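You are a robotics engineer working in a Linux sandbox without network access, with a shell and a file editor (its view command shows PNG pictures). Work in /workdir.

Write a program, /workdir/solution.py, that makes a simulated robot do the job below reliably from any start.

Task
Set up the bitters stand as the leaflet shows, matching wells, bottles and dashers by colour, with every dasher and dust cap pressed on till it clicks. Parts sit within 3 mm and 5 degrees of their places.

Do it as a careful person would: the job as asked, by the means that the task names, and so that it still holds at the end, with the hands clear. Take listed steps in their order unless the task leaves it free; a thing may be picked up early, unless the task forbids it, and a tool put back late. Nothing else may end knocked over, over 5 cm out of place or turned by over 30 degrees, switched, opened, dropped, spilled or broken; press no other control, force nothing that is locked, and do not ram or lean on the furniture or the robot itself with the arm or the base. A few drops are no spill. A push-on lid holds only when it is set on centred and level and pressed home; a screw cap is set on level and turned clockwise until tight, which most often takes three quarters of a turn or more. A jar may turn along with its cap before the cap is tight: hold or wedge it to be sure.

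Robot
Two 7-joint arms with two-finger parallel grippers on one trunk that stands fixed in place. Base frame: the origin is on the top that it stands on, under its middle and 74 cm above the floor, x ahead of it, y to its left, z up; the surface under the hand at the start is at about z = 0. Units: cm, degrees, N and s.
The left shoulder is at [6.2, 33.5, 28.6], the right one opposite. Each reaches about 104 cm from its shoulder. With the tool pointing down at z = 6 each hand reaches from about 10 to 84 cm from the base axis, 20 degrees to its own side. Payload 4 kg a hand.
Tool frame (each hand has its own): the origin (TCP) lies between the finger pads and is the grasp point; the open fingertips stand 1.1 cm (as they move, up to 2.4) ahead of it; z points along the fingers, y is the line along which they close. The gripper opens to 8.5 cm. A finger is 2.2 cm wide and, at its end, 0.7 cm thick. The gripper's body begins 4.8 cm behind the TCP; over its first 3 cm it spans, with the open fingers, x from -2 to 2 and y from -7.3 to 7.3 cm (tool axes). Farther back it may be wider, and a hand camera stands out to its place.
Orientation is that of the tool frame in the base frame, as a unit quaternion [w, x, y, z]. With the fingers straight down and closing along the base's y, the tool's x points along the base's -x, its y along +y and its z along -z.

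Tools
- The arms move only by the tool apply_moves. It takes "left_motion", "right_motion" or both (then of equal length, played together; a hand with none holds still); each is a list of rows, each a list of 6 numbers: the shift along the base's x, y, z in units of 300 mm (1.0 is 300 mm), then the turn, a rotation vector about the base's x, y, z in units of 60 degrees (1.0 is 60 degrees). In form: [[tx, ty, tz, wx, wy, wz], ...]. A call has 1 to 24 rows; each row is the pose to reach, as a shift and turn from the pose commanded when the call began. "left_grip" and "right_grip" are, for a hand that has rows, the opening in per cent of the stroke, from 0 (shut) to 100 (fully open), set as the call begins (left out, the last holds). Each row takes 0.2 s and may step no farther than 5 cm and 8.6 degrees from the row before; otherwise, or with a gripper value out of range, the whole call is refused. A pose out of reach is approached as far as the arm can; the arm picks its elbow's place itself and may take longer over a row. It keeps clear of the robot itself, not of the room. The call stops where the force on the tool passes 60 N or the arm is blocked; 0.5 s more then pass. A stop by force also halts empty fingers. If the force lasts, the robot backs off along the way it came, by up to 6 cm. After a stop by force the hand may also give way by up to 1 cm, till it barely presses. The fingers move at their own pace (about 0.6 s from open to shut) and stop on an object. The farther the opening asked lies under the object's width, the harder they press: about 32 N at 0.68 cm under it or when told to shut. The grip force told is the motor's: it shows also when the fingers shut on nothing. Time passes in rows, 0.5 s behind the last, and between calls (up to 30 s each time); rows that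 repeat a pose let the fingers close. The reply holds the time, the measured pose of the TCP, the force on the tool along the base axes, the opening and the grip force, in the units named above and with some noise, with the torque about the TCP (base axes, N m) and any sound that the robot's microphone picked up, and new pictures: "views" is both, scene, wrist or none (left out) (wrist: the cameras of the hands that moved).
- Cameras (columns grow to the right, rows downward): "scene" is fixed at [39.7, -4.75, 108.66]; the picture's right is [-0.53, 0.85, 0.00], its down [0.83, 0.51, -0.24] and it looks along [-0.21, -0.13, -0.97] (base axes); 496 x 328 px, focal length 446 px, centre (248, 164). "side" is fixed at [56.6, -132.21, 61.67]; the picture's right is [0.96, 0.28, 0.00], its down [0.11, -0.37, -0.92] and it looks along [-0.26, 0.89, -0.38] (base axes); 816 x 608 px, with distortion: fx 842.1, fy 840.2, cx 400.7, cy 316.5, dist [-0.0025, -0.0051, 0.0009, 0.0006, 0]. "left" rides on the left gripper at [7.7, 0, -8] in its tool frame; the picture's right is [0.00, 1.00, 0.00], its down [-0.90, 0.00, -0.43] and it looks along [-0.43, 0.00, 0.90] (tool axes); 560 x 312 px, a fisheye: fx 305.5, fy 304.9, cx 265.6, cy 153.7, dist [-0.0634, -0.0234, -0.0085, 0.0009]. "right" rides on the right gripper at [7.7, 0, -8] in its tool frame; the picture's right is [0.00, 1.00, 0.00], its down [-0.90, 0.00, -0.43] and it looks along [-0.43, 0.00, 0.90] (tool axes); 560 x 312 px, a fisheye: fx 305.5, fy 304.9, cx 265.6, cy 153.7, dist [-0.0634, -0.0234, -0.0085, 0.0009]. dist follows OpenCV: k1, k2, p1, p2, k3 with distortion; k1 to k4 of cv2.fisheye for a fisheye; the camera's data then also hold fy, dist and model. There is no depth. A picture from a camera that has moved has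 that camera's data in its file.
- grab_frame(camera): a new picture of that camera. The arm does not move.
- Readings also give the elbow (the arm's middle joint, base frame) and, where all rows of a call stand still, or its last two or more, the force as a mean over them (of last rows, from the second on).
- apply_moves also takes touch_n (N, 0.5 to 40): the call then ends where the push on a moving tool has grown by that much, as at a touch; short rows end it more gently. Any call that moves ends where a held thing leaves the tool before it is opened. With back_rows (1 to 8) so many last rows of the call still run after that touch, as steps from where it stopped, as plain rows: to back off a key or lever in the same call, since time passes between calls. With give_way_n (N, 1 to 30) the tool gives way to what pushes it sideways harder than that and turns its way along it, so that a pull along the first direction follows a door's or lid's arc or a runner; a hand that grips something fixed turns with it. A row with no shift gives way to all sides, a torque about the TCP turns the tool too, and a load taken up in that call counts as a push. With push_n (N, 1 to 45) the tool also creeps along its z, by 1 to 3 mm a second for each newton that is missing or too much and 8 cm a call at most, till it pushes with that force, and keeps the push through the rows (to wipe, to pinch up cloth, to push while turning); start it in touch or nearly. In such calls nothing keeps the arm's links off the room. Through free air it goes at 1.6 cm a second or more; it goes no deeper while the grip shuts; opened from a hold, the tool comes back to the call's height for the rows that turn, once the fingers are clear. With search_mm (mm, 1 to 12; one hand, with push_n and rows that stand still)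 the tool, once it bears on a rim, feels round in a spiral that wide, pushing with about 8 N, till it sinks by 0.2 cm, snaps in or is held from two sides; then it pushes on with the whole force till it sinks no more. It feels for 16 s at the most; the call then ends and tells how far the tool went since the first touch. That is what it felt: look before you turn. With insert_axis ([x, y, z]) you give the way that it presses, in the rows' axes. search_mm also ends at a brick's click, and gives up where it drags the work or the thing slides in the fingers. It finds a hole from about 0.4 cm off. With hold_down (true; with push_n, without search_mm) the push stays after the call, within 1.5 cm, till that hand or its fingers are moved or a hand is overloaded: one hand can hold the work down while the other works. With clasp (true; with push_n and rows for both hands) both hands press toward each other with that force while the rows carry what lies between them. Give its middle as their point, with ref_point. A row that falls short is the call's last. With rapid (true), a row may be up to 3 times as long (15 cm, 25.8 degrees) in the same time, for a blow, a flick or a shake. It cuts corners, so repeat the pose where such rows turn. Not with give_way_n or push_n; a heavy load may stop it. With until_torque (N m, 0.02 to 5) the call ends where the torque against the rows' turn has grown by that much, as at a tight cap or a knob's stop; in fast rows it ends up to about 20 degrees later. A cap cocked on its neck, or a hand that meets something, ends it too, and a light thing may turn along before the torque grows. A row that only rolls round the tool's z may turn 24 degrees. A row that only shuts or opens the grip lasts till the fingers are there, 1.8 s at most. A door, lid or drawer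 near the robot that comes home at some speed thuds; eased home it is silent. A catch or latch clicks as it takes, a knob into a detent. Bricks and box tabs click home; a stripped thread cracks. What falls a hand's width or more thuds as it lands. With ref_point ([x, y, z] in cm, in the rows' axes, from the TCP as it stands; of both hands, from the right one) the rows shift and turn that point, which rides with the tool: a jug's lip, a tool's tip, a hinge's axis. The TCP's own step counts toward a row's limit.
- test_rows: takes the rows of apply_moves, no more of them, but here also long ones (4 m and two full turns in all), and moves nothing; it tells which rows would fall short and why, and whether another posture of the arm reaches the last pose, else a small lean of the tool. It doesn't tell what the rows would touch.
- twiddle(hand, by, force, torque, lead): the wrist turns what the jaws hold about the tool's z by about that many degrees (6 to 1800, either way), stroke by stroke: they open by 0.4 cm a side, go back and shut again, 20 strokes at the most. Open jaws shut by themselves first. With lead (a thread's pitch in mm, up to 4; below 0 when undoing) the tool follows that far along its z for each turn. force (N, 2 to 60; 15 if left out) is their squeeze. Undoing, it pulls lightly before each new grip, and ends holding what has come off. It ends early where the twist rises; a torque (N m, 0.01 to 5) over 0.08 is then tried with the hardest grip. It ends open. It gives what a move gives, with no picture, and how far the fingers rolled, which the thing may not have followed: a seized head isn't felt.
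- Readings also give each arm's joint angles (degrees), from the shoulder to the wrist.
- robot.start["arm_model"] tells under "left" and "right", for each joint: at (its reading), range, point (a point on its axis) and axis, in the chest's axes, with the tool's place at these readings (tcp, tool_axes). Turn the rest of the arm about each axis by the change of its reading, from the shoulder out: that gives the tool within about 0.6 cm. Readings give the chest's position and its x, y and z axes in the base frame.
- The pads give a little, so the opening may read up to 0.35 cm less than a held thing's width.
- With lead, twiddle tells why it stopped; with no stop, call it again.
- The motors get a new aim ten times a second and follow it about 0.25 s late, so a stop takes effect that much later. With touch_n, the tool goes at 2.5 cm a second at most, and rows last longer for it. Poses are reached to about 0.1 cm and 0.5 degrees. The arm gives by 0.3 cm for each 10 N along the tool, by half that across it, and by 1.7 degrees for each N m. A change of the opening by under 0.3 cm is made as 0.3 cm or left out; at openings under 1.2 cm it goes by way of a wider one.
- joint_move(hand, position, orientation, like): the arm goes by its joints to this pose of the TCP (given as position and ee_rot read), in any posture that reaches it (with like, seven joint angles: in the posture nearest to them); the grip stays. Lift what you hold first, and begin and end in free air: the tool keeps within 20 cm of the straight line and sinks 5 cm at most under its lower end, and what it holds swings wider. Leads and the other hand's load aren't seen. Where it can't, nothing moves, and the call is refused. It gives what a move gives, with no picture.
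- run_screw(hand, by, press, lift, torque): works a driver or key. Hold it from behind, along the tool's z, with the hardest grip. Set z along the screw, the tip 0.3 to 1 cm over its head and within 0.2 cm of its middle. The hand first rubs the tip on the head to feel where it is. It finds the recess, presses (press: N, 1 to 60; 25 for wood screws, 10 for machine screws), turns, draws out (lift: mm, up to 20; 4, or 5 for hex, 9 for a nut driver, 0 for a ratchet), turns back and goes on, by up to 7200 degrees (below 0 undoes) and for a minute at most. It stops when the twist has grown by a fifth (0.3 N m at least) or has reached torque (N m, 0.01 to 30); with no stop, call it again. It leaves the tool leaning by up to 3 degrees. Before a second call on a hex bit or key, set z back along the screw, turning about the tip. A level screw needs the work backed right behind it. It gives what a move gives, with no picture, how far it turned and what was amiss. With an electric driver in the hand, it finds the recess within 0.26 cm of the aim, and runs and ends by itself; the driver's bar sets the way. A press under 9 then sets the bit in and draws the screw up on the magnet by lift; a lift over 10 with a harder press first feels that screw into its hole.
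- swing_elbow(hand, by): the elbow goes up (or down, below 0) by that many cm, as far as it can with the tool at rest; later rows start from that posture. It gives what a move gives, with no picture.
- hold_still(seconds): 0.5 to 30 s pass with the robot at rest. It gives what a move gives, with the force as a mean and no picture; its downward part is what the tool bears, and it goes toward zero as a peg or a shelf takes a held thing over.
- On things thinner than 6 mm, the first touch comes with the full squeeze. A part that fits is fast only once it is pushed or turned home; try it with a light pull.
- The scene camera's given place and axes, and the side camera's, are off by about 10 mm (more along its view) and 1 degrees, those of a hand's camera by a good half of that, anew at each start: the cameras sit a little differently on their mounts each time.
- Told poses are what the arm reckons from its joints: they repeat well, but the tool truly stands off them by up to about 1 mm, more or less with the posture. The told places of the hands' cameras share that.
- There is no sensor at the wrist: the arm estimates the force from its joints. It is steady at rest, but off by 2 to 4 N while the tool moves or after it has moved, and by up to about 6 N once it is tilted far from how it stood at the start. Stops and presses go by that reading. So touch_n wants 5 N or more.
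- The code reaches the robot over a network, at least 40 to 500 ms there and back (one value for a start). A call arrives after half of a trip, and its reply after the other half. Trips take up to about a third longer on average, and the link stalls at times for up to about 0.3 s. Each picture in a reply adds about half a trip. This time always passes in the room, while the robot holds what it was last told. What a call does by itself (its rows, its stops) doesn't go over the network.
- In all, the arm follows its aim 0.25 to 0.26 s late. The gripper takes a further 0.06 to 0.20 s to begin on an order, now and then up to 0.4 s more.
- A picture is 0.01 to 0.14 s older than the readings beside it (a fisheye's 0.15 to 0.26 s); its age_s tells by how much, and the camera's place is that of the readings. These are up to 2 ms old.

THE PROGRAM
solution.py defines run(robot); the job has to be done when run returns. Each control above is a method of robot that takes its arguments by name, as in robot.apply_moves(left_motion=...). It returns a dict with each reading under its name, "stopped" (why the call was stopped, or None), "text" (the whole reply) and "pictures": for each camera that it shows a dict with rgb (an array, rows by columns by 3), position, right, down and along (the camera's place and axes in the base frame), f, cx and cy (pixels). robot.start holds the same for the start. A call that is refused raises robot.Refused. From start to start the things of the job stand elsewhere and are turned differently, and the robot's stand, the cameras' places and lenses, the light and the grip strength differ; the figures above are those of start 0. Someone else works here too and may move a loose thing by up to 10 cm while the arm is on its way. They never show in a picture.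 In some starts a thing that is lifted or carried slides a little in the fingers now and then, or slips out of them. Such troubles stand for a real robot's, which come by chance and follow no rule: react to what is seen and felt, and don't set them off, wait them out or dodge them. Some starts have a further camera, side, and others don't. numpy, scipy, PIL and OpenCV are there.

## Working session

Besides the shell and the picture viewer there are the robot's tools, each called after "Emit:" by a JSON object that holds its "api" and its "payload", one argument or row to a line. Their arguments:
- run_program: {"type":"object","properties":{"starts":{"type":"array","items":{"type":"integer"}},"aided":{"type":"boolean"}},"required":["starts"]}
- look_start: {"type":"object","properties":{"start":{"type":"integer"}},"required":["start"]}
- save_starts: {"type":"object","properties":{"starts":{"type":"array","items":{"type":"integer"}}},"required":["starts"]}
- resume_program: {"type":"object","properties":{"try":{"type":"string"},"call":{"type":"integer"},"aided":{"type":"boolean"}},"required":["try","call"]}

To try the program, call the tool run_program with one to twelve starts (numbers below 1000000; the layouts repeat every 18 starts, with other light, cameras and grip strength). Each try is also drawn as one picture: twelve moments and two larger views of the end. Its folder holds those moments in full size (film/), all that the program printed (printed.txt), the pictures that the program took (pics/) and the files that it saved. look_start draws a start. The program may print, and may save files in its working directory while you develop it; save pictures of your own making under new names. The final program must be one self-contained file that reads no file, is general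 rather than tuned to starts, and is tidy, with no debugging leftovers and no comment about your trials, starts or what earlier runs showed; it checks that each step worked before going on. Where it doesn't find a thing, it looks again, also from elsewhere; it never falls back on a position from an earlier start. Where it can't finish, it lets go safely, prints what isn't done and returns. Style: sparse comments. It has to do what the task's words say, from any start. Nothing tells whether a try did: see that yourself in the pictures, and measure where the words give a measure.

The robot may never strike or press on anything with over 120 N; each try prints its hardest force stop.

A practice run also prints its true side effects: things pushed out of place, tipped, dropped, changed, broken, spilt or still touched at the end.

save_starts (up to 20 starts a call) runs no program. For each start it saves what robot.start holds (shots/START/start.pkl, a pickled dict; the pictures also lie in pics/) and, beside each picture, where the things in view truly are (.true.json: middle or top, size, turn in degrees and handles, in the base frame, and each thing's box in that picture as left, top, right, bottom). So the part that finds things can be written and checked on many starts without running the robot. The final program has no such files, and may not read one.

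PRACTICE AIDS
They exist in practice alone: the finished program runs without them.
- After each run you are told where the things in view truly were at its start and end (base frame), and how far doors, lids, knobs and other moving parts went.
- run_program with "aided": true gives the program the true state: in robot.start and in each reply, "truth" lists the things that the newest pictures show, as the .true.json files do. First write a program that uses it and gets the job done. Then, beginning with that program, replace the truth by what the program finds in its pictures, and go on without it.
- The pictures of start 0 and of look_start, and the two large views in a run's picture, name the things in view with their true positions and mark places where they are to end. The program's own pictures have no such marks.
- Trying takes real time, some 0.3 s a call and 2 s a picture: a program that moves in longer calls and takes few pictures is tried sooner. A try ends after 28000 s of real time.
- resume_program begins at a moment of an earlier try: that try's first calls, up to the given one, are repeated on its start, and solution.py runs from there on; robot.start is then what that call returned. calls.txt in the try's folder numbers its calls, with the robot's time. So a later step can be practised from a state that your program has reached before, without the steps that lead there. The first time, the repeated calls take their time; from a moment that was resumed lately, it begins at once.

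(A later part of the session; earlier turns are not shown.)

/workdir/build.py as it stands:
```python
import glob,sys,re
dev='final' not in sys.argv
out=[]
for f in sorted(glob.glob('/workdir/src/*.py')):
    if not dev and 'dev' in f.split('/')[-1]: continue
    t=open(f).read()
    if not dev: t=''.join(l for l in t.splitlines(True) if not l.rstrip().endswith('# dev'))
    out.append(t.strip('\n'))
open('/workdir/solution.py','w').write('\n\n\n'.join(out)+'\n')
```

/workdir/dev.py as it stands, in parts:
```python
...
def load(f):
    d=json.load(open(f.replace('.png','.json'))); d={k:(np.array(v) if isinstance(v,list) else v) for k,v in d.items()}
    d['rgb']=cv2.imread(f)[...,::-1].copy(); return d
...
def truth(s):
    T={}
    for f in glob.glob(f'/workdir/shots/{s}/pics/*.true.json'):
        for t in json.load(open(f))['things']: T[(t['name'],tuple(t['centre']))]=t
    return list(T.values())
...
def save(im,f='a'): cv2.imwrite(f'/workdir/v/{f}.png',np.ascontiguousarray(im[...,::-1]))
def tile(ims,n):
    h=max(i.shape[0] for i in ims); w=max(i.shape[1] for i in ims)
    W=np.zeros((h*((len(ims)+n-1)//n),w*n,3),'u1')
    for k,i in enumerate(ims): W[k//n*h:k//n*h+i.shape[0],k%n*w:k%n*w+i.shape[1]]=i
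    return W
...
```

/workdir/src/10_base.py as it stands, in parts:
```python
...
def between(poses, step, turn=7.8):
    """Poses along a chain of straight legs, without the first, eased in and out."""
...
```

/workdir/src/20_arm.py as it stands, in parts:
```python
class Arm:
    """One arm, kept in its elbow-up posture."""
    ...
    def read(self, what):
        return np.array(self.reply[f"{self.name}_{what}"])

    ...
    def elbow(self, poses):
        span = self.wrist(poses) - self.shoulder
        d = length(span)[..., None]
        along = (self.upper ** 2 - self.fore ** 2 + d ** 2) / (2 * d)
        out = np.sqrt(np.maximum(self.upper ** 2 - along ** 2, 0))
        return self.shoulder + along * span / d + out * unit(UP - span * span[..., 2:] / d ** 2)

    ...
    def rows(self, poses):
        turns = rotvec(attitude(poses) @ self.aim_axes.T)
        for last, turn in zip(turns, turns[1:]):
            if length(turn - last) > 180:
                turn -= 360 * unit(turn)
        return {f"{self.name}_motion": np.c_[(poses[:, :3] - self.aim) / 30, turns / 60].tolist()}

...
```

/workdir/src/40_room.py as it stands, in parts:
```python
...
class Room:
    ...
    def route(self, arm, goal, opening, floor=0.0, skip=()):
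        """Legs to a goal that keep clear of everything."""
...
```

Emit:
{"api": "run_program", "payload": {
  "starts": [19,20,21,22,23,24,25,26,27,29,30,31],
  "aided": true
}}

```text
start 19: the program ran to its end; ended at 131 s after 88 calls; force stops 0; side effects: none; picture: runs/015_start19/film.png
truly, at the start (base frame, cm): bitters stand middle [36.3, 3.6, 2.1], turned -88.0 degrees; red bitters bottle middle [15.3, 9.8, 6.8], turned 122.0 degrees; green bitters bottle middle [26.4, 32.5, 6.8], turned 2.0 degrees; yellow bitters bottle middle [16.5, 18.6, 6.8], turned -1.0 degrees; purple bitters bottle middle [27.5, 23.7, 6.8], turned -34.0 degrees; red dasher middle [26.5, -16.2, 3.0], turned 30.0 degrees; dust cap middle [44.2, -22.0, 1.1], turned 70.0 degrees; green dasher middle [28.4, -9.3, 3.0], turned -94.0 degrees; dust cap middle [28.2, -35.9, 1.1], turned 5.0 degrees; yellow dasher middle [8.1, -20.8, 3.0], turned 32.0 degrees; dust cap middle [49.3, -17.9, 1.1], turned -148.0 degrees; purple dasher middle [17.0, -7.6, 3.6], turned 92.0 degrees; dust cap middle [40.7, -18.6, 1.1], turned 34.0 degrees; leaflet middle [58.2, 14.4, 13.3], turned -83.0 degrees; nozzle middle [36.3, -48.6, 2.5], turned 172.0 degrees; nozzle rest middle [36.3, -49.5, 0.7], turned -90.0 degrees
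truly, at the end (base frame, cm): bitters stand middle [36.3, 3.6, 2.1], turned -88.0 degrees; red bitters bottle middle [15.3, 9.8, 6.8], turned 122.0 degrees; green bitters bottle middle [26.4, 32.5, 6.8], turned 2.0 degrees; yellow bitters bottle middle [16.5, 18.6, 6.8], turned -1.0 degrees; purple bitters bottle middle [27.5, 23.7, 6.8], turned -34.0 degrees; red dasher middle [26.5, -16.2, 3.0], turned 30.0 degrees; dust cap middle [44.2, -22.0, 1.1], turned 70.0 degrees; green dasher middle [28.4, -9.3, 3.0], turned -94.0 degrees; dust cap middle [28.2, -35.9, 1.1], turned 5.0 degrees; yellow dasher middle [8.1, -20.8, 3.0], turned 32.0 degrees; dust cap middle [49.3, -17.9, 1.1], turned -148.0 degrees; purple dasher middle [17.0, -7.6, 3.6], turned 92.0 degrees; dust cap middle [40.7, -18.6, 1.1], turned 34.0 degrees; leaflet middle [58.2, 14.4, 13.3], turned -83.0 degrees; drying block middle [17.1, -10.5, 1.0], turned -88.0 degrees
park left [  6.1  92.3  68.1 270.   60. ]
park right [  6.3 -92.2  68.1  90.   60. ]

start 20: the program ran to its end; ended at 126 s after 88 calls; force stops 0; side effects: none; picture: runs/015_start20/film.png
truly, at the start (base frame, cm): bitters stand middle [39.9, -2.1, 2.1], turned 90.0 degrees; red bitters bottle middle [28.3, 5.6, 6.8], turned 19.0 degrees; green bitters bottle middle [36.5, 23.6, 6.8], turned -39.0 degrees; yellow bitters bottle middle [14.8, 20.4, 6.8], turned 63.0 degrees; purple bitters bottle middle [24.5, 15.8, 6.8], turned 35.0 degrees; red dasher middle [8.7, -20.8, 3.0], turned 108.0 degrees; dust cap middle [27.3, -16.0, 1.1], turned 77.0 degrees; green dasher middle [25.3, -7.5, 3.0], turned 15.0 degrees; dust cap middle [42.8, -31.2, 1.1], turned 54.0 degrees; yellow dasher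 middle [15.6, -32.7, 3.0], turned -167.0 degrees; dust cap middle [41.0, -20.5, 1.1], turned 104.0 degrees; purple dasher middle [16.2, -13.3, 3.0], turned 33.0 degrees; dust cap middle [33.3, -29.2, 1.1], turned -86.0 degrees; leaflet middle [58.6, -5.5, 13.3], turned -85.0 degrees; nozzle middle [36.3, -58.6, 2.5], turned 172.0 degrees; nozzle rest middle [36.3, -59.5, 0.7], turned -90.0 degrees
truly, at the end (base frame, cm): bitters stand middle [39.9, -2.1, 2.1], turned 90.0 degrees; red bitters bottle middle [28.3, 5.6, 6.8], turned 19.0 degrees; green bitters bottle middle [36.5, 23.6, 6.8], turned -39.0 degrees; yellow bitters bottle middle [14.8, 20.4, 6.8], turned 63.0 degrees; purple bitters bottle middle [24.5, 15.8, 6.8], turned 35.0 degrees; red dasher middle [8.7, -20.8, 3.0], turned 108.0 degrees; dust cap middle [27.3, -16.0, 1.1], turned 77.0 degrees; green dasher middle [25.3, -7.5, 3.0], turned 15.0 degrees; dust cap middle [42.8, -31.2, 1.1], turned 54.0 degrees; yellow dasher middle [15.6, -32.7, 3.0], turned -167.0 degrees; dust cap middle [41.0, -20.5, 1.1], turned 104.0 degrees; purple dasher middle [16.2, -13.3, 3.0], turned 33.0 degrees; dust cap middle [33.3, -29.2, 1.1], turned -86.0 degrees; leaflet middle [58.6, -5.5, 13.3], turned -85.0 degrees; drying block middle [22.3, -27.0, 1.0], turned -90.0 degrees
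park left [  6.1  92.3  68.1 270.   60. ]
park right [  6.3 -92.3  68.1  90.   60. ]

start 21: the program ran to its end; ended at 150 s after 88 calls; force stops 0; side effects: none; picture: runs/015_start21/film.png
truly, at the start (base frame, cm): bitters stand middle [32.0, -3.2, 2.1], turned -88.0 degrees; red bitters bottle middle [12.8, 13.1, 6.8], turned 125.0 degrees; green bitters bottle middle [26.7, 33.0, 6.8], turned 97.0 degrees; yellow bitters bottle middle [8.5, 24.3, 6.8], turned -171.0 degrees; purple bitters bottle middle [39.3, 19.9, 6.8], turned -46.0 degrees; red dasher middle [29.1, -22.8, 3.0], turned -155.0 degrees; dust cap middle [41.7, -18.9, 1.1], turned 123.0 degrees; green dasher middle [21.3, -9.8, 3.0], turned 75.0 degrees; dust cap middle [39.3, -36.8, 1.1], turned -154.0 degrees; yellow dasher middle [30.4, -34.9, 1.3], turned -91.0 degrees; dust cap middle [51.2, -22.6, 1.1], turned -123.0 degrees; purple dasher middle [16.1, -18.4, 3.0], turned 147.0 degrees; dust cap middle [37.4, -27.3, 1.1], turned -175.0 degrees; leaflet middle [58.5, 3.0, 13.3], turned -95.0 degrees; nozzle middle [36.3, -58.6, 2.5], turned 172.0 degrees; nozzle rest middle [36.3, -59.5, 0.7], turned -90.0 degrees
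truly, at the end (base frame, cm): bitters stand middle [32.0, -3.2, 2.1], turned -88.0 degrees; red bitters bottle middle [12.8, 13.1, 6.8], turned 125.0 degrees; green bitters bottle middle [26.7, 33.0, 6.8], turned 97.0 degrees; yellow bitters bottle middle [8.5, 24.3, 6.8], turned -171.0 degrees; purple bitters bottle middle [39.3, 19.9, 6.8], turned -46.0 degrees; red dasher middle [29.1, -22.8, 3.0], turned -155.0 degrees; dust cap middle [41.7, -18.9, 1.1], turned 123.0 degrees; green dasher middle [21.3, -9.8, 3.0], turned 75.0 degrees; dust cap middle [39.3, -36.8, 1.1], turned -154.0 degrees; yellow dasher middle [30.4, -34.9, 1.3], turned -91.0 degrees; dust cap middle [51.2, -22.6, 1.1], turned -123.0 degrees; purple dasher middle [16.1, -18.4, 3.0], turned 147.0 degrees; dust cap middle [37.4, -27.3, 1.1], turned -175.0 degrees; leaflet middle [58.5, 3.0, 13.3], turned -95.0 degrees; drying block middle [22.3, -27.0, 1.0], turned -90.0 degrees
park left [  6.4  92.2  68.1 270.   60. ]
park right [  6.3 -92.3  68.1  90.   60. ]

start 22: the program ran to its end; ended at 121 s after 87 calls; force stops 0; side effects: none; picture: runs/015_start22/film.png
truly, at the start (base frame, cm): bitters stand middle [42.1, 0.7, 2.1], turned 93.0 degrees; red bitters bottle middle [18.2, 7.3, 6.8], turned 58.0 degrees; green bitters bottle middle [23.0, 21.3, 6.8], turned -77.0 degrees; yellow bitters bottle middle [27.4, 41.7, 6.8], turned 47.0 degrees; purple bitters bottle middle [29.9, 13.8, 6.8], turned 83.0 degrees; red dasher middle [16.5, -18.7, 3.0], turned -88.0 degrees; dust cap middle [27.6, -12.9, 1.1], turned -13.0 degrees; green dasher middle [11.0, 6.8, 3.0], turned -71.0 degrees; dust cap middle [44.8, -18.6, 1.1], turned 43.0 degrees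; yellow dasher middle [28.3, -28.5, 3.0], turned -99.0 degrees; dust cap middle [32.9, -10.2, 1.1], turned 83.0 degrees; purple dasher middle [27.5, -2.6, 3.0], turned 49.0 degrees; dust cap middle [42.6, -32.9, 1.1], turned -53.0 degrees; leaflet middle [59.1, 3.9, 13.3], turned -92.0 degrees; nozzle middle [36.3, -48.6, 2.5], turned 172.0 degrees; nozzle rest middle [36.3, -49.5, 0.7], turned -90.0 degrees
truly, at the end (base frame, cm): bitters stand middle [42.1, 0.7, 2.1], turned 93.0 degrees; red bitters bottle middle [18.2, 7.3, 6.8], turned 58.0 degrees; green bitters bottle middle [23.0, 21.3, 6.8], turned -77.0 degrees; yellow bitters bottle middle [27.4, 41.7, 6.8], turned 47.0 degrees; purple bitters bottle middle [29.9, 13.8, 6.8], turned 83.0 degrees; red dasher middle [16.5, -18.7, 3.0], turned -88.0 degrees; dust cap middle [27.6, -12.9, 1.1], turned -13.0 degrees; green dasher middle [11.0, 6.8, 3.0], turned -71.0 degrees; dust cap middle [44.8, -18.6, 1.1], turned 43.0 degrees; yellow dasher middle [28.3, -28.5, 3.0], turned -99.0 degrees; dust cap middle [32.9, -10.2, 1.1], turned 83.0 degrees; purple dasher middle [27.5, -2.6, 3.0], turned 49.0 degrees; dust cap middle [42.6, -32.9, 1.1], turned -53.0 degrees; leaflet middle [59.1, 3.9, 13.3], turned -92.0 degrees; drying block middle [22.3, -17.0, 1.0], turned -90.0 degrees
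park left [  6.   92.4  68.1 270.   60. ]
park right [  5.6 -92.2  68.1  90.   60. ]

start 23: the program ran to its end; ended at 127 s after 87 calls; force stops 0; side effects: none; picture: runs/015_start23/film.png
truly, at the start (base frame, cm): bitters stand middle [39.4, 5.3, 2.1], turned -88.0 degrees; red bitters bottle middle [15.6, 29.6, 6.8], turned -131.0 degrees; green bitters bottle middle [32.8, 44.6, 6.8], turned -107.0 degrees; yellow bitters bottle middle [24.2, 38.2, 6.8], turned -70.0 degrees; purple bitters bottle middle [27.2, 16.2, 6.8], turned 5.0 degrees; red dasher middle [12.4, -10.7, 3.0], turned 161.0 degrees; dust cap middle [40.9, -22.3, 1.1], turned 98.0 degrees; green dasher middle [29.2, -7.1, 3.0], turned 142.0 degrees; dust cap middle [30.1, -15.6, 1.1], turned 93.0 degrees; yellow dasher middle [13.4, -21.2, 3.0], turned -20.0 degrees; dust cap middle [35.9, -21.6, 1.1], turned -171.0 degrees; purple dasher middle [30.6, -0.1, 3.0], turned -82.0 degrees; dust cap middle [48.1, -20.5, 1.1], turned 171.0 degrees; leaflet middle [59.3, 8.4, 13.3], turned -85.0 degrees; nozzle middle [36.3, -48.6, 2.5], turned 172.0 degrees; nozzle rest middle [36.3, -49.5, 0.7], turned -90.0 degrees
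truly, at the end (base frame, cm): bitters stand middle [39.4, 5.3, 2.1], turned -88.0 degrees; red bitters bottle middle [15.6, 29.6, 6.8], turned -131.0 degrees; green bitters bottle middle [32.8, 44.6, 6.8], turned -107.0 degrees; yellow bitters bottle middle [24.2, 38.2, 6.8], turned -70.0 degrees; purple bitters bottle middle [27.2, 16.2, 6.8], turned 5.0 degrees; red dasher middle [12.4, -10.7, 3.0], turned 161.0 degrees; dust cap middle [40.9, -22.3, 1.1], turned 98.0 degrees; green dasher middle [29.2, -7.1, 3.0], turned 142.0 degrees; dust cap middle [30.1, -15.6, 1.1], turned 93.0 degrees; yellow dasher middle [13.4, -21.2, 3.0], turned -20.0 degrees; dust cap middle [35.9, -21.6, 1.1], turned -171.0 degrees; purple dasher middle [30.6, -0.1, 3.0], turned -82.0 degrees; dust cap middle [48.1, -20.5, 1.1], turned 171.0 degrees; leaflet middle [59.3, 8.4, 13.3], turned -85.0 degrees; drying block middle [22.3, -17.0, 1.0], turned -90.0 degrees
park left [  6.   92.3  68.1 270.   60. ]
park right [  5.7 -92.2  68.1  90.   60. ]

start 24: the program ran to its end; ended at 118 s after 87 calls; force stops 0; side effects: none; picture: runs/015_start24/film.png
truly, at the start (base frame, cm): bitters stand middle [36.7, 9.8, 2.1], turned -89.0 degrees; red bitters bottle middle [22.9, 29.0, 6.8], turned -174.0 degrees; green bitters bottle middle [43.9, 35.9, 6.8], turned -38.0 degrees; yellow bitters bottle middle [15.9, 34.2, 6.8], turned 12.0 degrees; purple bitters bottle middle [33.1, 35.8, 6.8], turned 9.0 degrees; red dasher middle [35.3, -21.7, 3.0], turned 126.0 degrees; dust cap middle [31.6, -10.9, 1.1], turned -12.0 degrees; green dasher middle [29.4, -3.1, 3.0], turned 11.0 degrees; dust cap middle [27.5, -18.8, 1.1], turned 60.0 degrees; yellow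 dasher middle [4.6, -15.5, 3.0], turned -152.0 degrees; dust cap middle [36.3, -14.6, 1.1], turned -168.0 degrees; purple dasher middle [8.8, -0.5, 3.0], turned -44.0 degrees; dust cap middle [44.6, -18.2, 1.1], turned -16.0 degrees; leaflet middle [53.8, 6.5, 13.3], turned -86.0 degrees; drying block middle [22.3, -12.0, 1.0], turned -90.0 degrees; nozzle middle [36.3, -43.6, 2.5], turned 172.0 degrees
truly, at the end (base frame, cm): bitters stand middle [36.7, 9.8, 2.1], turned -89.0 degrees; red bitters bottle middle [22.9, 29.0, 6.8], turned -174.0 degrees; green bitters bottle middle [43.9, 35.9, 6.8], turned -38.0 degrees; yellow bitters bottle middle [15.9, 34.2, 6.8], turned 12.0 degrees; purple bitters bottle middle [33.1, 35.8, 6.8], turned 9.0 degrees; red dasher middle [35.3, -21.7, 3.0], turned 126.0 degrees; dust cap middle [31.6, -10.9, 1.1], turned -12.0 degrees; green dasher middle [29.4, -3.1, 3.0], turned 11.0 degrees; dust cap middle [27.5, -18.8, 1.1], turned 60.0 degrees; yellow dasher middle [4.6, -15.5, 3.0], turned -152.0 degrees; dust cap middle [36.3, -14.6, 1.1], turned -168.0 degrees; purple dasher middle [8.8, -0.5, 3.0], turned -44.0 degrees; dust cap middle [44.6, -18.2, 1.1], turned -16.0 degrees; leaflet middle [53.8, 6.5, 13.3], turned -86.0 degrees; drying block middle [22.3, -12.0, 1.0], turned -90.0 degrees
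park left [  5.7  92.3  68.1 270.   60. ]
park right [  5.9 -92.3  68.1  90.   60. ]

start 25: the program ran to its end; ended at 132 s after 382 calls; force stops 0; side effects: none; picture: runs/015_start25/film.png
truly, at the start (base frame, cm): bitters stand middle [31.6, -3.4, 2.1], turned -94.0 degrees; red bitters bottle middle [8.6, 9.1, 6.8], turned -8.0 degrees; green bitters bottle middle [31.4, 35.1, 6.8], turned -18.0 degrees; yellow bitters bottle middle [20.6, 30.7, 6.8], turned 70.0 degrees; purple bitters bottle middle [27.2, 19.2, 6.8], turned 111.0 degrees; red dasher middle [22.3, -19.9, 3.6], turned 90.0 degrees; dust cap middle [38.9, -14.1, 1.1], turned -127.0 degrees; green dasher middle [15.9, -8.5, 3.0], turned 96.0 degrees; dust cap middle [28.6, -24.4, 1.1], turned -123.0 degrees; yellow dasher middle [13.8, -28.1, 1.3], turned -97.0 degrees; dust cap middle [51.4, -16.2, 1.1], turned 70.0 degrees; purple dasher middle [13.3, -15.4, 3.0], turned -148.0 degrees; dust cap middle [43.6, -19.3, 1.1], turned 83.0 degrees; leaflet middle [49.7, 15.1, 13.3], turned -91.0 degrees; nozzle middle [36.3, -48.6, 2.5], turned 172.0 degrees; nozzle rest middle [36.3, -49.5, 0.7], turned -90.0 degrees
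truly, at the end (base frame, cm): bitters stand middle [31.6, -3.4, 2.1], turned -94.0 degrees; red bitters bottle middle [8.6, 9.1, 6.8], turned -8.0 degrees; green bitters bottle middle [31.4, 35.1, 6.8], turned -18.0 degrees; yellow bitters bottle middle [20.6, 30.7, 6.8], turned 70.0 degrees; purple bitters bottle middle [27.2, 19.2, 6.8], turned 111.0 degrees; red dasher middle [22.3, -19.9, 3.6], turned 90.0 degrees; dust cap middle [38.9, -14.1, 1.1], turned -127.0 degrees; green dasher middle [15.9, -8.5, 3.0], turned 96.0 degrees; dust cap middle [28.6, -24.4, 1.1], turned -123.0 degrees; yellow dasher middle [13.8, -28.1, 1.3], turned -97.0 degrees; dust cap middle [51.4, -16.2, 1.1], turned 70.0 degrees; purple dasher middle [13.3, -15.4, 3.0], turned -148.0 degrees; dust cap middle [43.6, -19.3, 1.1], turned 83.0 degrees; drying block middle [22.3, -17.0, 1.0], turned -90.0 degrees; leaflet middle [49.7, 15.1, 13.3], turned -91.0 degrees
park left [  6.1  92.3  68.1 270.   60. ]
skip right [ 52. -20.  36. 160.   0.]
no free way for the right arm [ 31.6  -3.4  17.  159.4   0. ]
no free way for the right arm [ 31.6  -3.4  17.  299.4   0. ]
park right [  6.5 -91.5  68.1  90.   60. ]
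skip left [ 52.  20.  36. 200.   0.]

start 26: the program ran to its end; ended at 130 s after 88 calls; force stops 0; side effects: none; picture: runs/015_start26/film.png
truly, at the start (base frame, cm): bitters stand middle [36.4, -9.4, 2.1], turned -102.0 degrees; red bitters bottle middle [18.0, 12.1, 6.8], turned 101.0 degrees; green bitters bottle middle [33.4, 29.5, 6.8], turned -2.0 degrees; yellow bitters bottle middle [18.2, 35.0, 6.8], turned -16.0 degrees; purple bitters bottle middle [34.4, 17.0, 6.8], turned 136.0 degrees; red dasher middle [18.4, -26.3, 3.0], turned -15.0 degrees; dust cap middle [36.5, -27.6, 1.1], turned -44.0 degrees; green dasher middle [25.0, -3.9, 3.0], turned 141.0 degrees; dust cap middle [37.8, -38.3, 1.1], turned -34.0 degrees; yellow dasher middle [28.3, -46.4, 1.3], turned -163.0 degrees; dust cap middle [42.0, -28.9, 1.1], turned 108.0 degrees; purple dasher middle [22.5, -15.0, 3.0], turned 16.0 degrees; dust cap middle [45.3, -32.9, 1.1], turned -133.0 degrees; leaflet middle [61.3, -7.9, 13.3], turned -92.0 degrees; nozzle middle [36.3, -58.6, 2.5], turned 172.0 degrees; nozzle rest middle [36.3, -59.5, 0.7], turned -90.0 degrees
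truly, at the end (base frame, cm): bitters stand middle [36.4, -9.4, 2.1], turned -102.0 degrees; red bitters bottle middle [18.0, 12.1, 6.8], turned 101.0 degrees; green bitters bottle middle [33.4, 29.5, 6.8], turned -2.0 degrees; yellow bitters bottle middle [18.2, 35.0, 6.8], turned -16.0 degrees; purple bitters bottle middle [34.4, 17.0, 6.8], turned 136.0 degrees; red dasher middle [18.4, -26.3, 3.0], turned -15.0 degrees; dust cap middle [36.5, -27.6, 1.1], turned -44.0 degrees; green dasher middle [25.0, -3.9, 3.0], turned 141.0 degrees; dust cap middle [37.8, -38.3, 1.1], turned -34.0 degrees; yellow dasher middle [28.3, -46.4, 1.3], turned -163.0 degrees; dust cap middle [42.0, -28.9, 1.1], turned 108.0 degrees; purple dasher middle [22.5, -15.0, 3.0], turned 16.0 degrees; dust cap middle [45.3, -32.9, 1.1], turned -133.0 degrees; leaflet middle [61.3, -7.9, 13.3], turned -92.0 degrees; drying block middle [24.1, -30.1, 1.0], turned -91.0 degrees
park left [  6.2  92.3  68.1 270.   60. ]
park right [  6.4 -92.2  68.1  90.   60. ]

start 27: the program ran to its end; ended at 146 s after 87 calls; force stops 0; side effects: none; picture: runs/015_start27/film.png
truly, at the start (base frame, cm): bitters stand middle [42.2, 11.5, 2.1], turned 85.0 degrees; red bitters bottle middle [35.0, 39.2, 6.8], turned -104.0 degrees; green bitters bottle middle [32.2, 47.8, 6.8], turned 88.0 degrees; yellow bitters bottle middle [19.4, 51.0, 6.8], turned -134.0 degrees; purple bitters bottle middle [20.2, 21.3, 6.8], turned -5.0 degrees; red dasher middle [11.8, -2.7, 3.0], turned -1.0 degrees; dust cap middle [31.8, -4.9, 1.1], turned 161.0 degrees; green dasher middle [27.3, 17.2, 3.0], turned -117.0 degrees; dust cap middle [32.8, -19.7, 1.1], turned 58.0 degrees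; yellow dasher middle [38.2, -12.3, 3.0], turned -106.0 degrees; dust cap middle [46.1, -8.9, 1.1], turned -153.0 degrees; purple dasher middle [20.4, 5.4, 3.0], turned -123.0 degrees; dust cap middle [45.0, -18.9, 1.1], turned 32.0 degrees; leaflet middle [60.1, 13.9, 13.3], turned -89.0 degrees; drying block middle [22.3, -12.0, 1.0], turned -90.0 degrees; nozzle middle [36.3, -43.6, 2.5], turned 172.0 degrees
truly, at the end (base frame, cm): bitters stand middle [42.2, 11.5, 2.1], turned 85.0 degrees; red bitters bottle middle [35.0, 39.2, 6.8], turned -104.0 degrees; green bitters bottle middle [32.2, 47.8, 6.8], turned 88.0 degrees; yellow bitters bottle middle [19.4, 51.0, 6.8], turned -134.0 degrees; purple bitters bottle middle [20.2, 21.3, 6.8], turned -5.0 degrees; red dasher middle [11.8, -2.7, 3.0], turned -1.0 degrees; dust cap middle [31.8, -4.9, 1.1], turned 161.0 degrees; green dasher middle [27.3, 17.2, 3.0], turned -117.0 degrees; dust cap middle [32.8, -19.7, 1.1], turned 58.0 degrees; yellow dasher middle [38.2, -12.3, 3.0], turned -106.0 degrees; dust cap middle [46.1, -8.9, 1.1], turned -153.0 degrees; purple dasher middle [20.4, 5.4, 3.0], turned -123.0 degrees; dust cap middle [45.0, -18.9, 1.1], turned 32.0 degrees; leaflet middle [60.1, 13.9, 13.3], turned -89.0 degrees; drying block middle [22.3, -12.0, 1.0], turned -90.0 degrees
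park left [  5.6  92.1  68.1 270.   60. ]
park right [  6.  -92.3  68.1  90.   60. ]

start 29: the program ran to its end; ended at 128 s after 89 calls; force stops 0; side effects: none; picture: runs/015_start29/film.png
truly, at the start (base frame, cm): bitters stand middle [33.6, -9.8, 2.1], turned -98.0 degrees; red bitters bottle middle [13.3, 3.8, 6.8], turned 23.0 degrees; green bitters bottle middle [29.7, 21.5, 6.8], turned 0.0 degrees; yellow bitters bottle middle [17.1, 31.0, 6.8], turned 131.0 degrees; purple bitters bottle middle [21.1, 3.4, 6.8], turned 12.0 degrees; red dasher middle [4.5, -18.5, 3.0], turned -101.0 degrees; dust cap middle [23.7, -16.7, 1.1], turned -3.0 degrees; green dasher middle [23.8, -11.9, 3.0], turned -39.0 degrees; dust cap middle [23.9, -31.1, 1.1], turned -27.0 degrees; yellow dasher middle [22.1, -44.3, 3.0], turned -137.0 degrees; dust cap middle [31.8, -32.0, 1.1], turned 170.0 degrees; purple dasher middle [16.0, -24.6, 3.6], turned 87.0 degrees; dust cap middle [42.3, -42.6, 1.1], turned 56.0 degrees; leaflet middle [55.6, -0.3, 13.3], turned -92.0 degrees; nozzle middle [31.3, -58.6, 2.5], turned 172.0 degrees; nozzle rest middle [31.3, -59.5, 0.7], turned -90.0 degrees
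truly, at the end (base frame, cm): bitters stand middle [33.6, -9.8, 2.1], turned -98.0 degrees; red bitters bottle middle [13.3, 3.8, 6.8], turned 23.0 degrees; green bitters bottle middle [29.7, 21.5, 6.8], turned 0.0 degrees; yellow bitters bottle middle [17.1, 31.0, 6.8], turned 131.0 degrees; purple bitters bottle middle [21.1, 3.4, 6.8], turned 12.0 degrees; red dasher middle [4.5, -18.5, 3.0], turned -101.0 degrees; dust cap middle [23.7, -16.7, 1.1], turned -3.0 degrees; green dasher middle [23.8, -11.9, 3.0], turned -39.0 degrees; dust cap middle [23.9, -31.1, 1.1], turned -27.0 degrees; yellow dasher middle [22.1, -44.3, 3.0], turned -137.0 degrees; dust cap middle [31.8, -32.0, 1.1], turned 170.0 degrees; purple dasher middle [16.0, -24.6, 3.6], turned 87.0 degrees; dust cap middle [42.3, -42.6, 1.1], turned 56.0 degrees; leaflet middle [55.6, -0.3, 13.3], turned -92.0 degrees; drying block middle [15.9, -27.5, 1.0], turned -93.0 degrees
park left [  6.3  92.3  68.1 270.   60. ]
park right [  6.2 -92.3  68.1  90.   60. ]

start 30: the program ran to its end; ended at 136 s after 88 calls; force stops 0; side effects: none; picture: runs/015_start30/film.png
truly, at the start (base frame, cm): bitters stand middle [36.0, -15.5, 2.1], turned -84.0 degrees; red bitters bottle middle [11.7, 5.8, 6.8], turned -86.0 degrees; green bitters bottle middle [39.8, 22.5, 6.8], turned -61.0 degrees; yellow bitters bottle middle [12.2, 18.0, 6.8], turned 106.0 degrees; purple bitters bottle middle [26.1, 5.0, 6.8], turned 4.0 degrees; red dasher middle [26.3, -32.8, 1.4], turned -92.0 degrees; dust cap middle [32.9, -41.8, 1.1], turned 75.0 degrees; green dasher middle [28.1, -21.2, 1.4], turned -60.0 degrees; dust cap middle [38.8, -39.7, 1.1], turned 58.0 degrees; yellow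 dasher middle [28.7, -37.6, 3.0], turned 50.0 degrees; dust cap middle [46.2, -44.7, 1.1], turned -178.0 degrees; purple dasher middle [18.6, -29.4, 3.6], turned 86.0 degrees; dust cap middle [27.3, -49.2, 1.1], turned -24.0 degrees; nozzle middle [36.3, -68.6, 2.5], turned 172.0 degrees; leaflet middle [56.3, -20.4, 13.3], turned -90.0 degrees; blue button middle [27.6, -64.0, 0.9], turned -90.0 degrees
truly, at the end (base frame, cm): bitters stand middle [36.0, -15.5, 2.1], turned -84.0 degrees; red bitters bottle middle [11.7, 5.8, 6.8], turned -86.0 degrees; yellow bitters bottle middle [12.2, 18.0, 6.8], turned 106.0 degrees; purple bitters bottle middle [26.1, 5.0, 6.8], turned 4.0 degrees; red dasher middle [26.3, -32.8, 1.4], turned -92.0 degrees; dust cap middle [32.9, -41.8, 1.1], turned 75.0 degrees; green dasher middle [28.1, -21.2, 1.4], turned -60.0 degrees; dust cap middle [38.8, -39.7, 1.1], turned 58.0 degrees; yellow dasher middle [28.7, -37.6, 3.0], turned 50.0 degrees; dust cap middle [46.2, -44.7, 1.1], turned -178.0 degrees; purple dasher middle [18.6, -29.4, 3.6], turned 86.0 degrees; dust cap middle [27.3, -49.2, 1.1], turned -24.0 degrees; leaflet middle [56.3, -20.4, 13.3], turned -90.0 degrees; drying block middle [18.3, -32.3, 1.0], turned -94.0 degrees
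park left [  6.3  92.2  68.1 270.   60. ]
park right [  5.9 -92.3  68.1  90.   60. ]

start 31: the program ran to its end; ended at 155 s after 87 calls; force stops 0; side effects: none; picture: runs/015_start31/film.png
truly, at the start (base frame, cm): bitters stand middle [41.0, 3.8, 2.1], turned -92.0 degrees; red bitters bottle middle [24.7, 28.2, 6.8], turned -90.0 degrees; green bitters bottle middle [30.2, 38.1, 6.8], turned -137.0 degrees; yellow bitters bottle middle [15.3, 28.1, 6.8], turned 150.0 degrees; purple bitters bottle middle [29.3, 15.7, 6.8], turned -171.0 degrees; red dasher middle [10.6, -10.8, 3.6], turned 92.0 degrees; dust cap middle [32.7, -20.3, 1.1], turned 89.0 degrees; green dasher middle [10.2, 0.7, 3.6], turned 92.0 degrees; dust cap middle [21.7, -17.2, 1.1], turned 126.0 degrees; yellow dasher middle [23.1, -34.7, 3.0], turned 146.0 degrees; dust cap middle [36.7, -21.4, 1.1], turned 55.0 degrees; purple dasher middle [20.5, -9.7, 3.0], turned -82.0 degrees; dust cap middle [39.4, -16.8, 1.1], turned -12.0 degrees; leaflet middle [60.7, 2.9, 13.3], turned -93.0 degrees; nozzle middle [36.3, -48.6, 2.5], turned 172.0 degrees; nozzle rest middle [36.3, -49.5, 0.7], turned -90.0 degrees
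truly, at the end (base frame, cm): bitters stand middle [41.0, 3.8, 2.1], turned -92.0 degrees; red bitters bottle middle [24.7, 28.2, 6.8], turned -90.0 degrees; green bitters bottle middle [30.2, 38.1, 6.8], turned -137.0 degrees; yellow bitters bottle middle [15.3, 28.1, 6.8], turned 150.0 degrees; purple bitters bottle middle [29.3, 15.7, 6.8], turned -171.0 degrees; red dasher middle [10.6, -10.8, 3.6], turned 92.0 degrees; dust cap middle [32.7, -20.3, 1.1], turned 89.0 degrees; green dasher middle [10.2, 0.7, 3.6], turned 92.0 degrees; dust cap middle [21.7, -17.2, 1.1], turned 126.0 degrees; yellow dasher middle [23.1, -34.7, 3.0], turned 146.0 degrees; dust cap middle [36.7, -21.4, 1.1], turned 55.0 degrees; purple dasher middle [20.5, -9.7, 3.0], turned -82.0 degrees; dust cap middle [39.4, -16.8, 1.1], turned -12.0 degrees; leaflet middle [60.7, 2.9, 13.3], turned -93.0 degrees; drying block middle [10.5, -8.0, 1.0], turned -88.0 degrees
park left [  6.   92.4  68.1 270.   60. ]
park right [  5.6 -92.2  68.1  90.   60. ]
```

Emit:
{"api": "run_program", "payload": {
  "starts": [32,33,34],
  "aided": true
}}

```text
start 32: the program ran to its end; ended at 121 s after 80 calls; force stops 0; side effects: none; picture: runs/016_start32/film.png
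truly, at the start (base frame, cm): bitters stand middle [32.0, 11.8, 2.1], turned 89.0 degrees; red bitters bottle middle [2.7, 18.4, 6.8], turned 31.0 degrees; green bitters bottle middle [31.9, 39.0, 6.8], turned -139.0 degrees; yellow bitters bottle middle [23.2, 41.7, 6.8], turned -53.0 degrees; purple bitters bottle middle [12.8, 23.0, 6.8], turned 135.0 degrees; red dasher middle [15.1, -15.3, 3.6], turned 84.0 degrees; dust cap middle [35.6, -20.4, 1.1], turned 148.0 degrees; green dasher middle [9.7, 5.4, 3.0], turned 82.0 degrees; dust cap middle [26.4, -12.7, 1.1], turned -126.0 degrees; yellow dasher middle [16.5, -29.4, 1.3], turned 173.0 degrees; dust cap middle [24.4, -3.5, 1.1], turned 68.0 degrees; purple dasher middle [15.7, -9.6, 3.6], turned 84.0 degrees; dust cap middle [35.9, -11.4, 1.1], turned 168.0 degrees; leaflet middle [49.1, 15.7, 13.3], turned -85.0 degrees; nozzle middle [31.3, -43.6, 2.5], turned 172.0 degrees; drying block middle [15.4, -12.4, 1.0], turned -96.0 degrees
truly, at the end (base frame, cm): bitters stand middle [32.0, 11.8, 2.1], turned 89.0 degrees; red bitters bottle middle [2.7, 18.4, 6.8], turned 31.0 degrees; green bitters bottle middle [31.9, 39.0, 6.8], turned -139.0 degrees; yellow bitters bottle middle [23.2, 41.7, 6.8], turned -53.0 degrees; purple bitters bottle middle [12.8, 23.0, 6.8], turned 135.0 degrees; red dasher middle [15.1, -15.3, 3.6], turned 84.0 degrees; dust cap middle [35.6, -20.4, 1.1], turned 148.0 degrees; green dasher middle [9.7, 5.4, 3.0], turned 82.0 degrees; dust cap middle [26.4, -12.7, 1.1], turned -126.0 degrees; yellow dasher middle [16.5, -29.4, 1.3], turned 173.0 degrees; dust cap middle [24.4, -3.5, 1.1], turned 68.0 degrees; purple dasher middle [15.7, -9.6, 3.6], turned 84.0 degrees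; dust cap middle [35.9, -11.4, 1.1], turned 168.0 degrees; leaflet middle [49.1, 15.7, 13.3], turned -85.0 degrees; drying block middle [15.4, -12.4, 1.0], turned -96.0 degrees
park left [  6.   92.3  68.1 270.   60. ]
skip right [ 52. -20.  36. 160.   0.]
park right [  5.9 -92.3  68.1  90.   60. ]
skip left [ 52.  20.  36. 200.   0.]

start 33: the program ran to its end; ended at 123 s after 88 calls; force stops 0; side effects: none; picture: runs/016_start33/film.png
truly, at the start (base frame, cm): bitters stand middle [38.2, -5.8, 2.1], turned -71.0 degrees; red bitters bottle middle [13.4, 9.3, 6.8], turned 33.0 degrees; green bitters bottle middle [42.2, 18.3, 6.8], turned -30.0 degrees; yellow bitters bottle middle [7.9, 23.4, 6.8], turned -79.0 degrees; purple bitters bottle middle [34.9, 17.1, 6.8], turned -88.0 degrees; red dasher middle [4.6, -24.6, 3.0], turned -72.0 degrees; dust cap middle [31.8, -27.7, 1.1], turned 90.0 degrees; green dasher middle [16.0, -11.6, 3.0], turned 170.0 degrees; dust cap middle [31.8, -34.5, 1.1], turned -129.0 degrees; yellow dasher middle [17.7, -25.0, 3.0], turned 87.0 degrees; dust cap middle [36.6, -24.8, 1.1], turned 96.0 degrees; purple dasher middle [23.6, -20.4, 3.6], turned 92.0 degrees; dust cap middle [43.3, -36.1, 1.1], turned 9.0 degrees; leaflet middle [61.0, -9.9, 13.3], turned -87.0 degrees; nozzle middle [36.3, -58.6, 2.5], turned 172.0 degrees; nozzle rest middle [36.3, -59.5, 0.7], turned -90.0 degrees
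truly, at the end (base frame, cm): bitters stand middle [38.2, -5.8, 2.1], turned -71.0 degrees; red bitters bottle middle [13.4, 9.3, 6.8], turned 33.0 degrees; green bitters bottle middle [42.2, 18.3, 6.8], turned -30.0 degrees; yellow bitters bottle middle [7.9, 23.4, 6.8], turned -79.0 degrees; purple bitters bottle middle [34.9, 17.1, 6.8], turned -88.0 degrees; red dasher middle [4.6, -24.6, 3.0], turned -72.0 degrees; dust cap middle [31.8, -27.7, 1.1], turned 90.0 degrees; green dasher middle [16.0, -11.6, 3.0], turned 170.0 degrees; dust cap middle [31.8, -34.5, 1.1], turned -129.0 degrees; yellow dasher middle [17.7, -25.0, 3.0], turned 87.0 degrees; dust cap middle [36.6, -24.8, 1.1], turned 96.0 degrees; purple dasher middle [23.6, -20.4, 3.6], turned 92.0 degrees; dust cap middle [43.3, -36.1, 1.1], turned 9.0 degrees; leaflet middle [61.0, -9.9, 13.3], turned -87.0 degrees; drying block middle [23.7, -23.3, 1.0], turned -88.0 degrees
park left [  6.2  92.3  68.1 270.   60. ]
park right [  6.3 -92.3  68.1  90.   60. ]

start 34: the program ran to its end; ended at 127 s after 87 calls; force stops 0; side effects: none; picture: runs/016_start34/film.png
truly, at the start (base frame, cm): bitters stand middle [37.1, 2.7, 2.1], turned -74.0 degrees; red bitters bottle middle [10.3, 21.5, 6.8], turned 52.0 degrees; green bitters bottle middle [23.8, 28.1, 6.8], turned -8.0 degrees; yellow bitters bottle middle [29.0, 36.9, 6.8], turned -92.0 degrees; purple bitters bottle middle [17.3, 11.5, 6.8], turned -87.0 degrees; red dasher middle [22.3, -19.9, 3.6], turned 90.0 degrees; dust cap middle [33.0, -16.2, 1.1], turned 141.0 degrees; green dasher middle [25.6, 1.6, 3.0], turned -16.0 degrees; dust cap middle [26.0, -34.0, 1.1], turned -108.0 degrees; yellow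 dasher middle [13.3, -27.8, 3.0], turned -47.0 degrees; dust cap middle [37.7, -18.7, 1.1], turned -148.0 degrees; purple dasher middle [11.6, -1.8, 3.0], turned 141.0 degrees; dust cap middle [48.3, -28.9, 1.1], turned -163.0 degrees; leaflet middle [59.0, 0.0, 13.3], turned -90.0 degrees; nozzle middle [36.3, -48.6, 2.5], turned 172.0 degrees; nozzle rest middle [36.3, -49.5, 0.7], turned -90.0 degrees
truly, at the end (base frame, cm): bitters stand middle [37.1, 2.7, 2.1], turned -74.0 degrees; red bitters bottle middle [10.3, 21.5, 6.8], turned 52.0 degrees; green bitters bottle middle [23.8, 28.1, 6.8], turned -8.0 degrees; yellow bitters bottle middle [29.0, 36.9, 6.8], turned -92.0 degrees; purple bitters bottle middle [17.3, 11.5, 6.8], turned -87.0 degrees; red dasher middle [22.3, -19.9, 3.6], turned 90.0 degrees; dust cap middle [33.0, -16.2, 1.1], turned 141.0 degrees; green dasher middle [25.6, 1.6, 3.0], turned -16.0 degrees; dust cap middle [26.0, -34.0, 1.1], turned -108.0 degrees; yellow dasher middle [13.3, -27.8, 3.0], turned -47.0 degrees; dust cap middle [37.7, -18.7, 1.1], turned -148.0 degrees; purple dasher middle [11.6, -1.8, 3.0], turned 141.0 degrees; dust cap middle [48.3, -28.9, 1.1], turned -163.0 degrees; leaflet middle [59.0, 0.0, 13.3], turned -90.0 degrees; drying block middle [22.3, -17.0, 1.0], turned -90.0 degrees
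park left [  6.   92.3  68.1 270.   60. ]
park right [  6.3 -92.3  68.1  90.   60. ]
```

```bash
cd /workdir; ls -d runs/01[456]*; du -sh runs; df -h /workdir | tail -1
```

```text
runs/014_start18
runs/014_start28
runs/014_start35
runs/015_start19
runs/015_start20
runs/015_start21
runs/015_start22
runs/015_start23
runs/015_start24
runs/015_start25
runs/015_start26
runs/015_start27
runs/015_start29
runs/015_start30
runs/015_start31
runs/016_start32
runs/016_start33
runs/016_start34
328M	runs
/dev/vda        252G  1.8G   80G   3% /
```

```bash
cd /workdir
ls src; awk '{print $1,$4}' runs/015_start25/calls.txt | uniq -f1 -c | tr -s ' ' | tr '\n' ';' | cut -c1-1500
python3 - <<'E'
from dev import *
ims=[]
for d in sorted(glob.glob('runs/01[456]_start*'),key=lambda d:int(d.split('start')[1])):
    fs=sorted(glob.glob(d+'/pics/*_right.png')); ims.append(cv2.resize(cv2.imread(fs[6])[...,::-1],None,fx=.7,fy=.7,interpolation=cv2.INTER_AREA))
save(tile(ims,4))
E
```

```text
10_base.py
20_arm.py
40_room.py
90_dev.py
 3 1 apply_moves; 1 4 grab_frame; 1 5 apply_moves; 1 6 grab_frame; 1 7 apply_moves; 1 8 grab_frame; 1 9 apply_moves; 1 10 grab_frame; 1 11 apply_moves; 1 12 grab_frame; 1 13 apply_moves; 1 14 grab_frame; 1 15 apply_moves; 1 16 grab_frame; 1 17 apply_moves; 1 18 grab_frame; 1 19 test_rows; 1 20 apply_moves; 1 21 test_rows; 1 22 apply_moves; 1 23 grab_frame; 1 24 test_rows; 1 25 apply_moves; 1 26 grab_frame; 1 27 test_rows; 1 28 apply_moves; 1 29 grab_frame; 1 30 test_rows; 1 31 apply_moves; 1 32 grab_frame; 157 33 test_rows; 1 190 apply_moves; 1 191 grab_frame; 157 192 test_rows; 1 349 apply_moves; 1 350 grab_frame; 1 351 test_rows; 2 352 apply_moves; 1 354 test_rows; 2 355 apply_moves; 1 357 grab_frame; 1 358 test_rows; 1 359 apply_moves; 1 360 grab_frame; 1 361 test_rows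; 1 362 apply_moves; 1 363 grab_frame; 1 364 test_rows; 1 365 apply_moves; 1 366 grab_frame; 1 367 test_rows; 2 368 apply_moves; 1 370 grab_frame; 1 371 test_rows; 2 372 apply_moves; 1 374 grab_frame; 1 375 test_rows; 2 376 apply_moves; 1 378 grab_frame; 1 379 test_rows; 2 380 apply_moves; 1 382 grab_frame;
```

View /workdir/v/a.png

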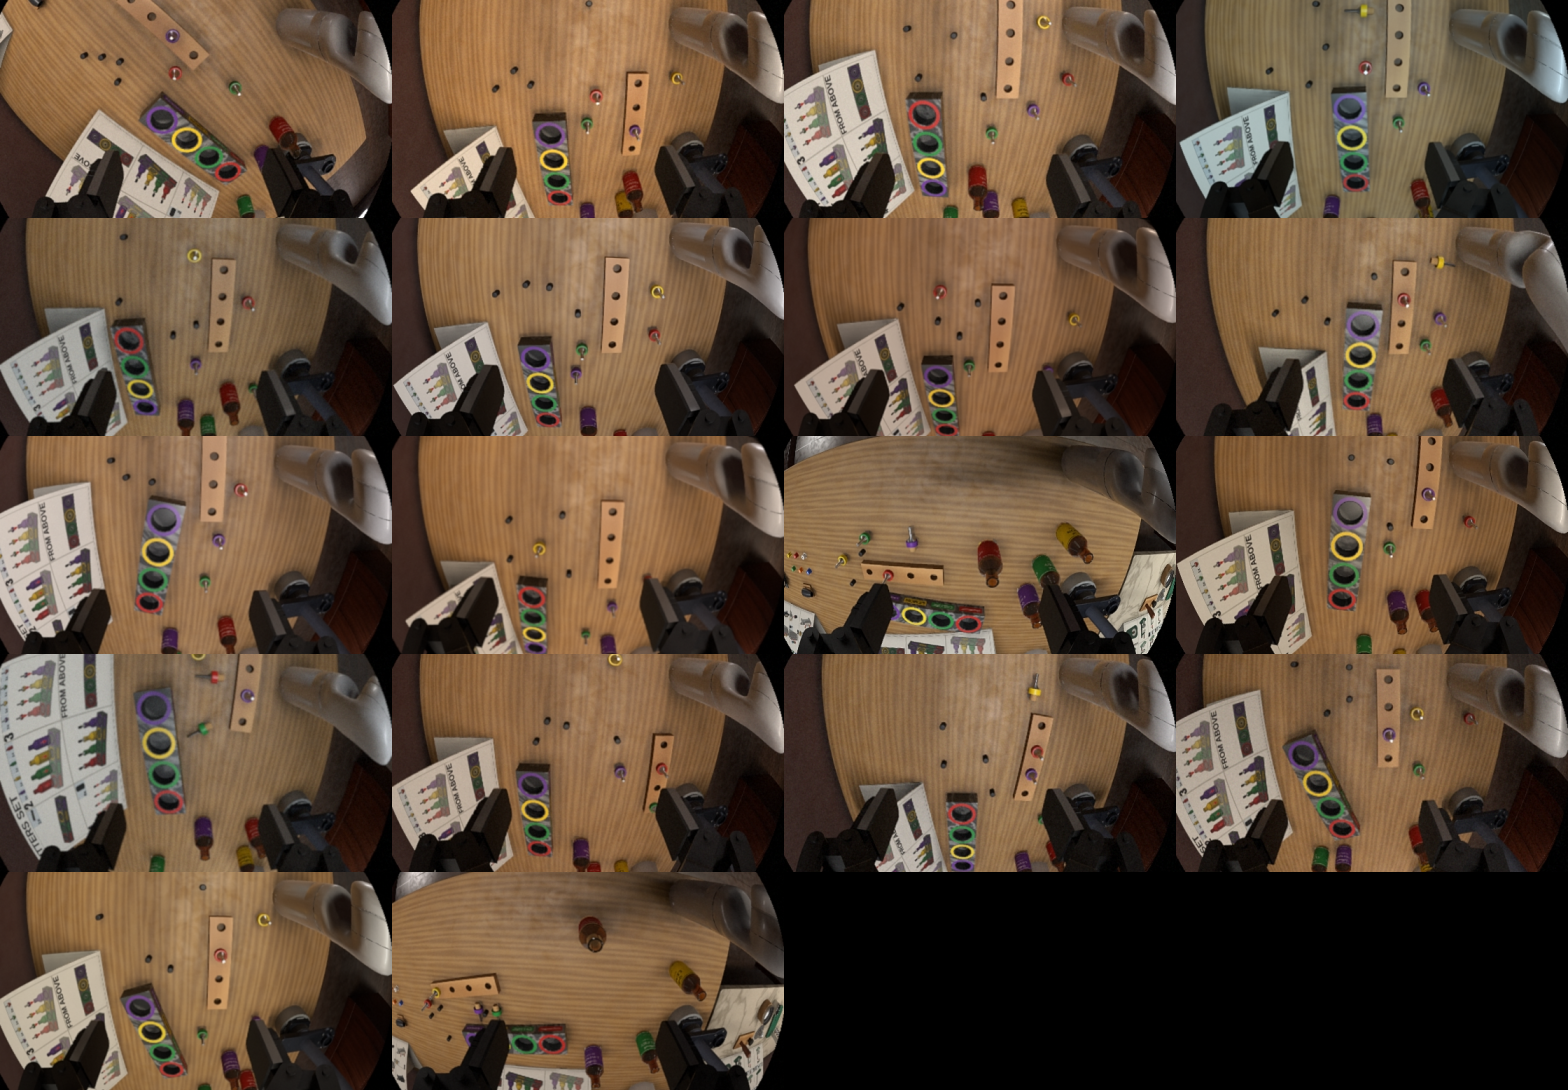

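```bash
cd /workdir && python3 - <<'E'
from dev import *
for s in range(18):
    st=pickle.load(open(f'shots/{s}/start.pkl','rb'))
    print(s,np.round(st['left_joint angles']).astype(int),np.round(st['right_joint angles']).astype(int))
E
cat > /tmp/exp_dev.py <<'E'
np.set_printoptions(precision=1, suppress=True, linewidth=200)
def run(robot):
    import pickle
    robot.start['arm_model']=pickle.load(open('/workdir/shots/7/start.pkl','rb'))['arm_model']
    r=robot.hold_still(seconds=0.5); robot.start.update({k:v for k,v in r.items() if k!='pictures'})
    a=Arm(robot,'right'); print(a.pose,a.read('joint angles'),a.read('elbow'),a.elbow(a.pose))
    path=between([a.pose,np.array([31.6,-3.4,17,159.4,0])],4)
    print(robot.test_rows(**a.rows(path))['text'][:300])
E
cp src/90_dev.py /tmp/survey_dev.py; cp /tmp/exp_dev.py src/90_dev.py; python3 build.py
```

```text
0 [ 18  33 -41  59  21  94 127] [  25   15   58   92  -13   80 -146]
1 [ 11  35 -30  66  17  83 141] [  36   27   60   93  -24   74 -151]
2 [ 32  26  -8  64   3  91 141] [  38   23   65   94  -21   77 -150]
3 [ 37  26   0  62   0  91 143] [119 -45  79 106  44  86 132]
4 [ 25  13 -18  89   4  79 137] [-46  41 -88  96  41  85 134]
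5 [  8  24 -33  87  13  73 138] [-18  33 -56  85  28  77 140]
6 [-39  29 -84  98  29  80 130] [  6  22 -34  85  12  77 140]
7 [  2  24 -42  83  16  78 136] [-39  18 -74  90  18  85 144]
8 [ 24  30 -21  79  11  73 134] [114 -38  75  96  36  94 141]
9 [-36  30 -61  86  26  79 154] [ 26  13 -16  89   4  79 138]
10 [ -3  11 -28  89   5  81 154] [-31  34 -69  89  32  80 140]
11 [ 24  38 -62  62  34  97 104] [  54   22   94   97  -23   85 -137]
12 [ 34  47 -15  34  11  99 137] [104 -41  67 102  38  96 141]
13 [  8  24 -31  90  13  70 138] [-36  35 -78  86  34  87 138]
14 [-39  26 -81  98  26  79 134] [ -3  19 -40  86  13  79 142]
15 [ 53  25   5  78  -2  76 132] [  10   19   41   97  -13   70 -146]
16 [ 22  11 -18  87   3  83 139] [-40  33 -78  87  32  86 142]
17 [ -9  13 -35  99   8  70 152] [-10  18 -45  90  13  77 144]
```

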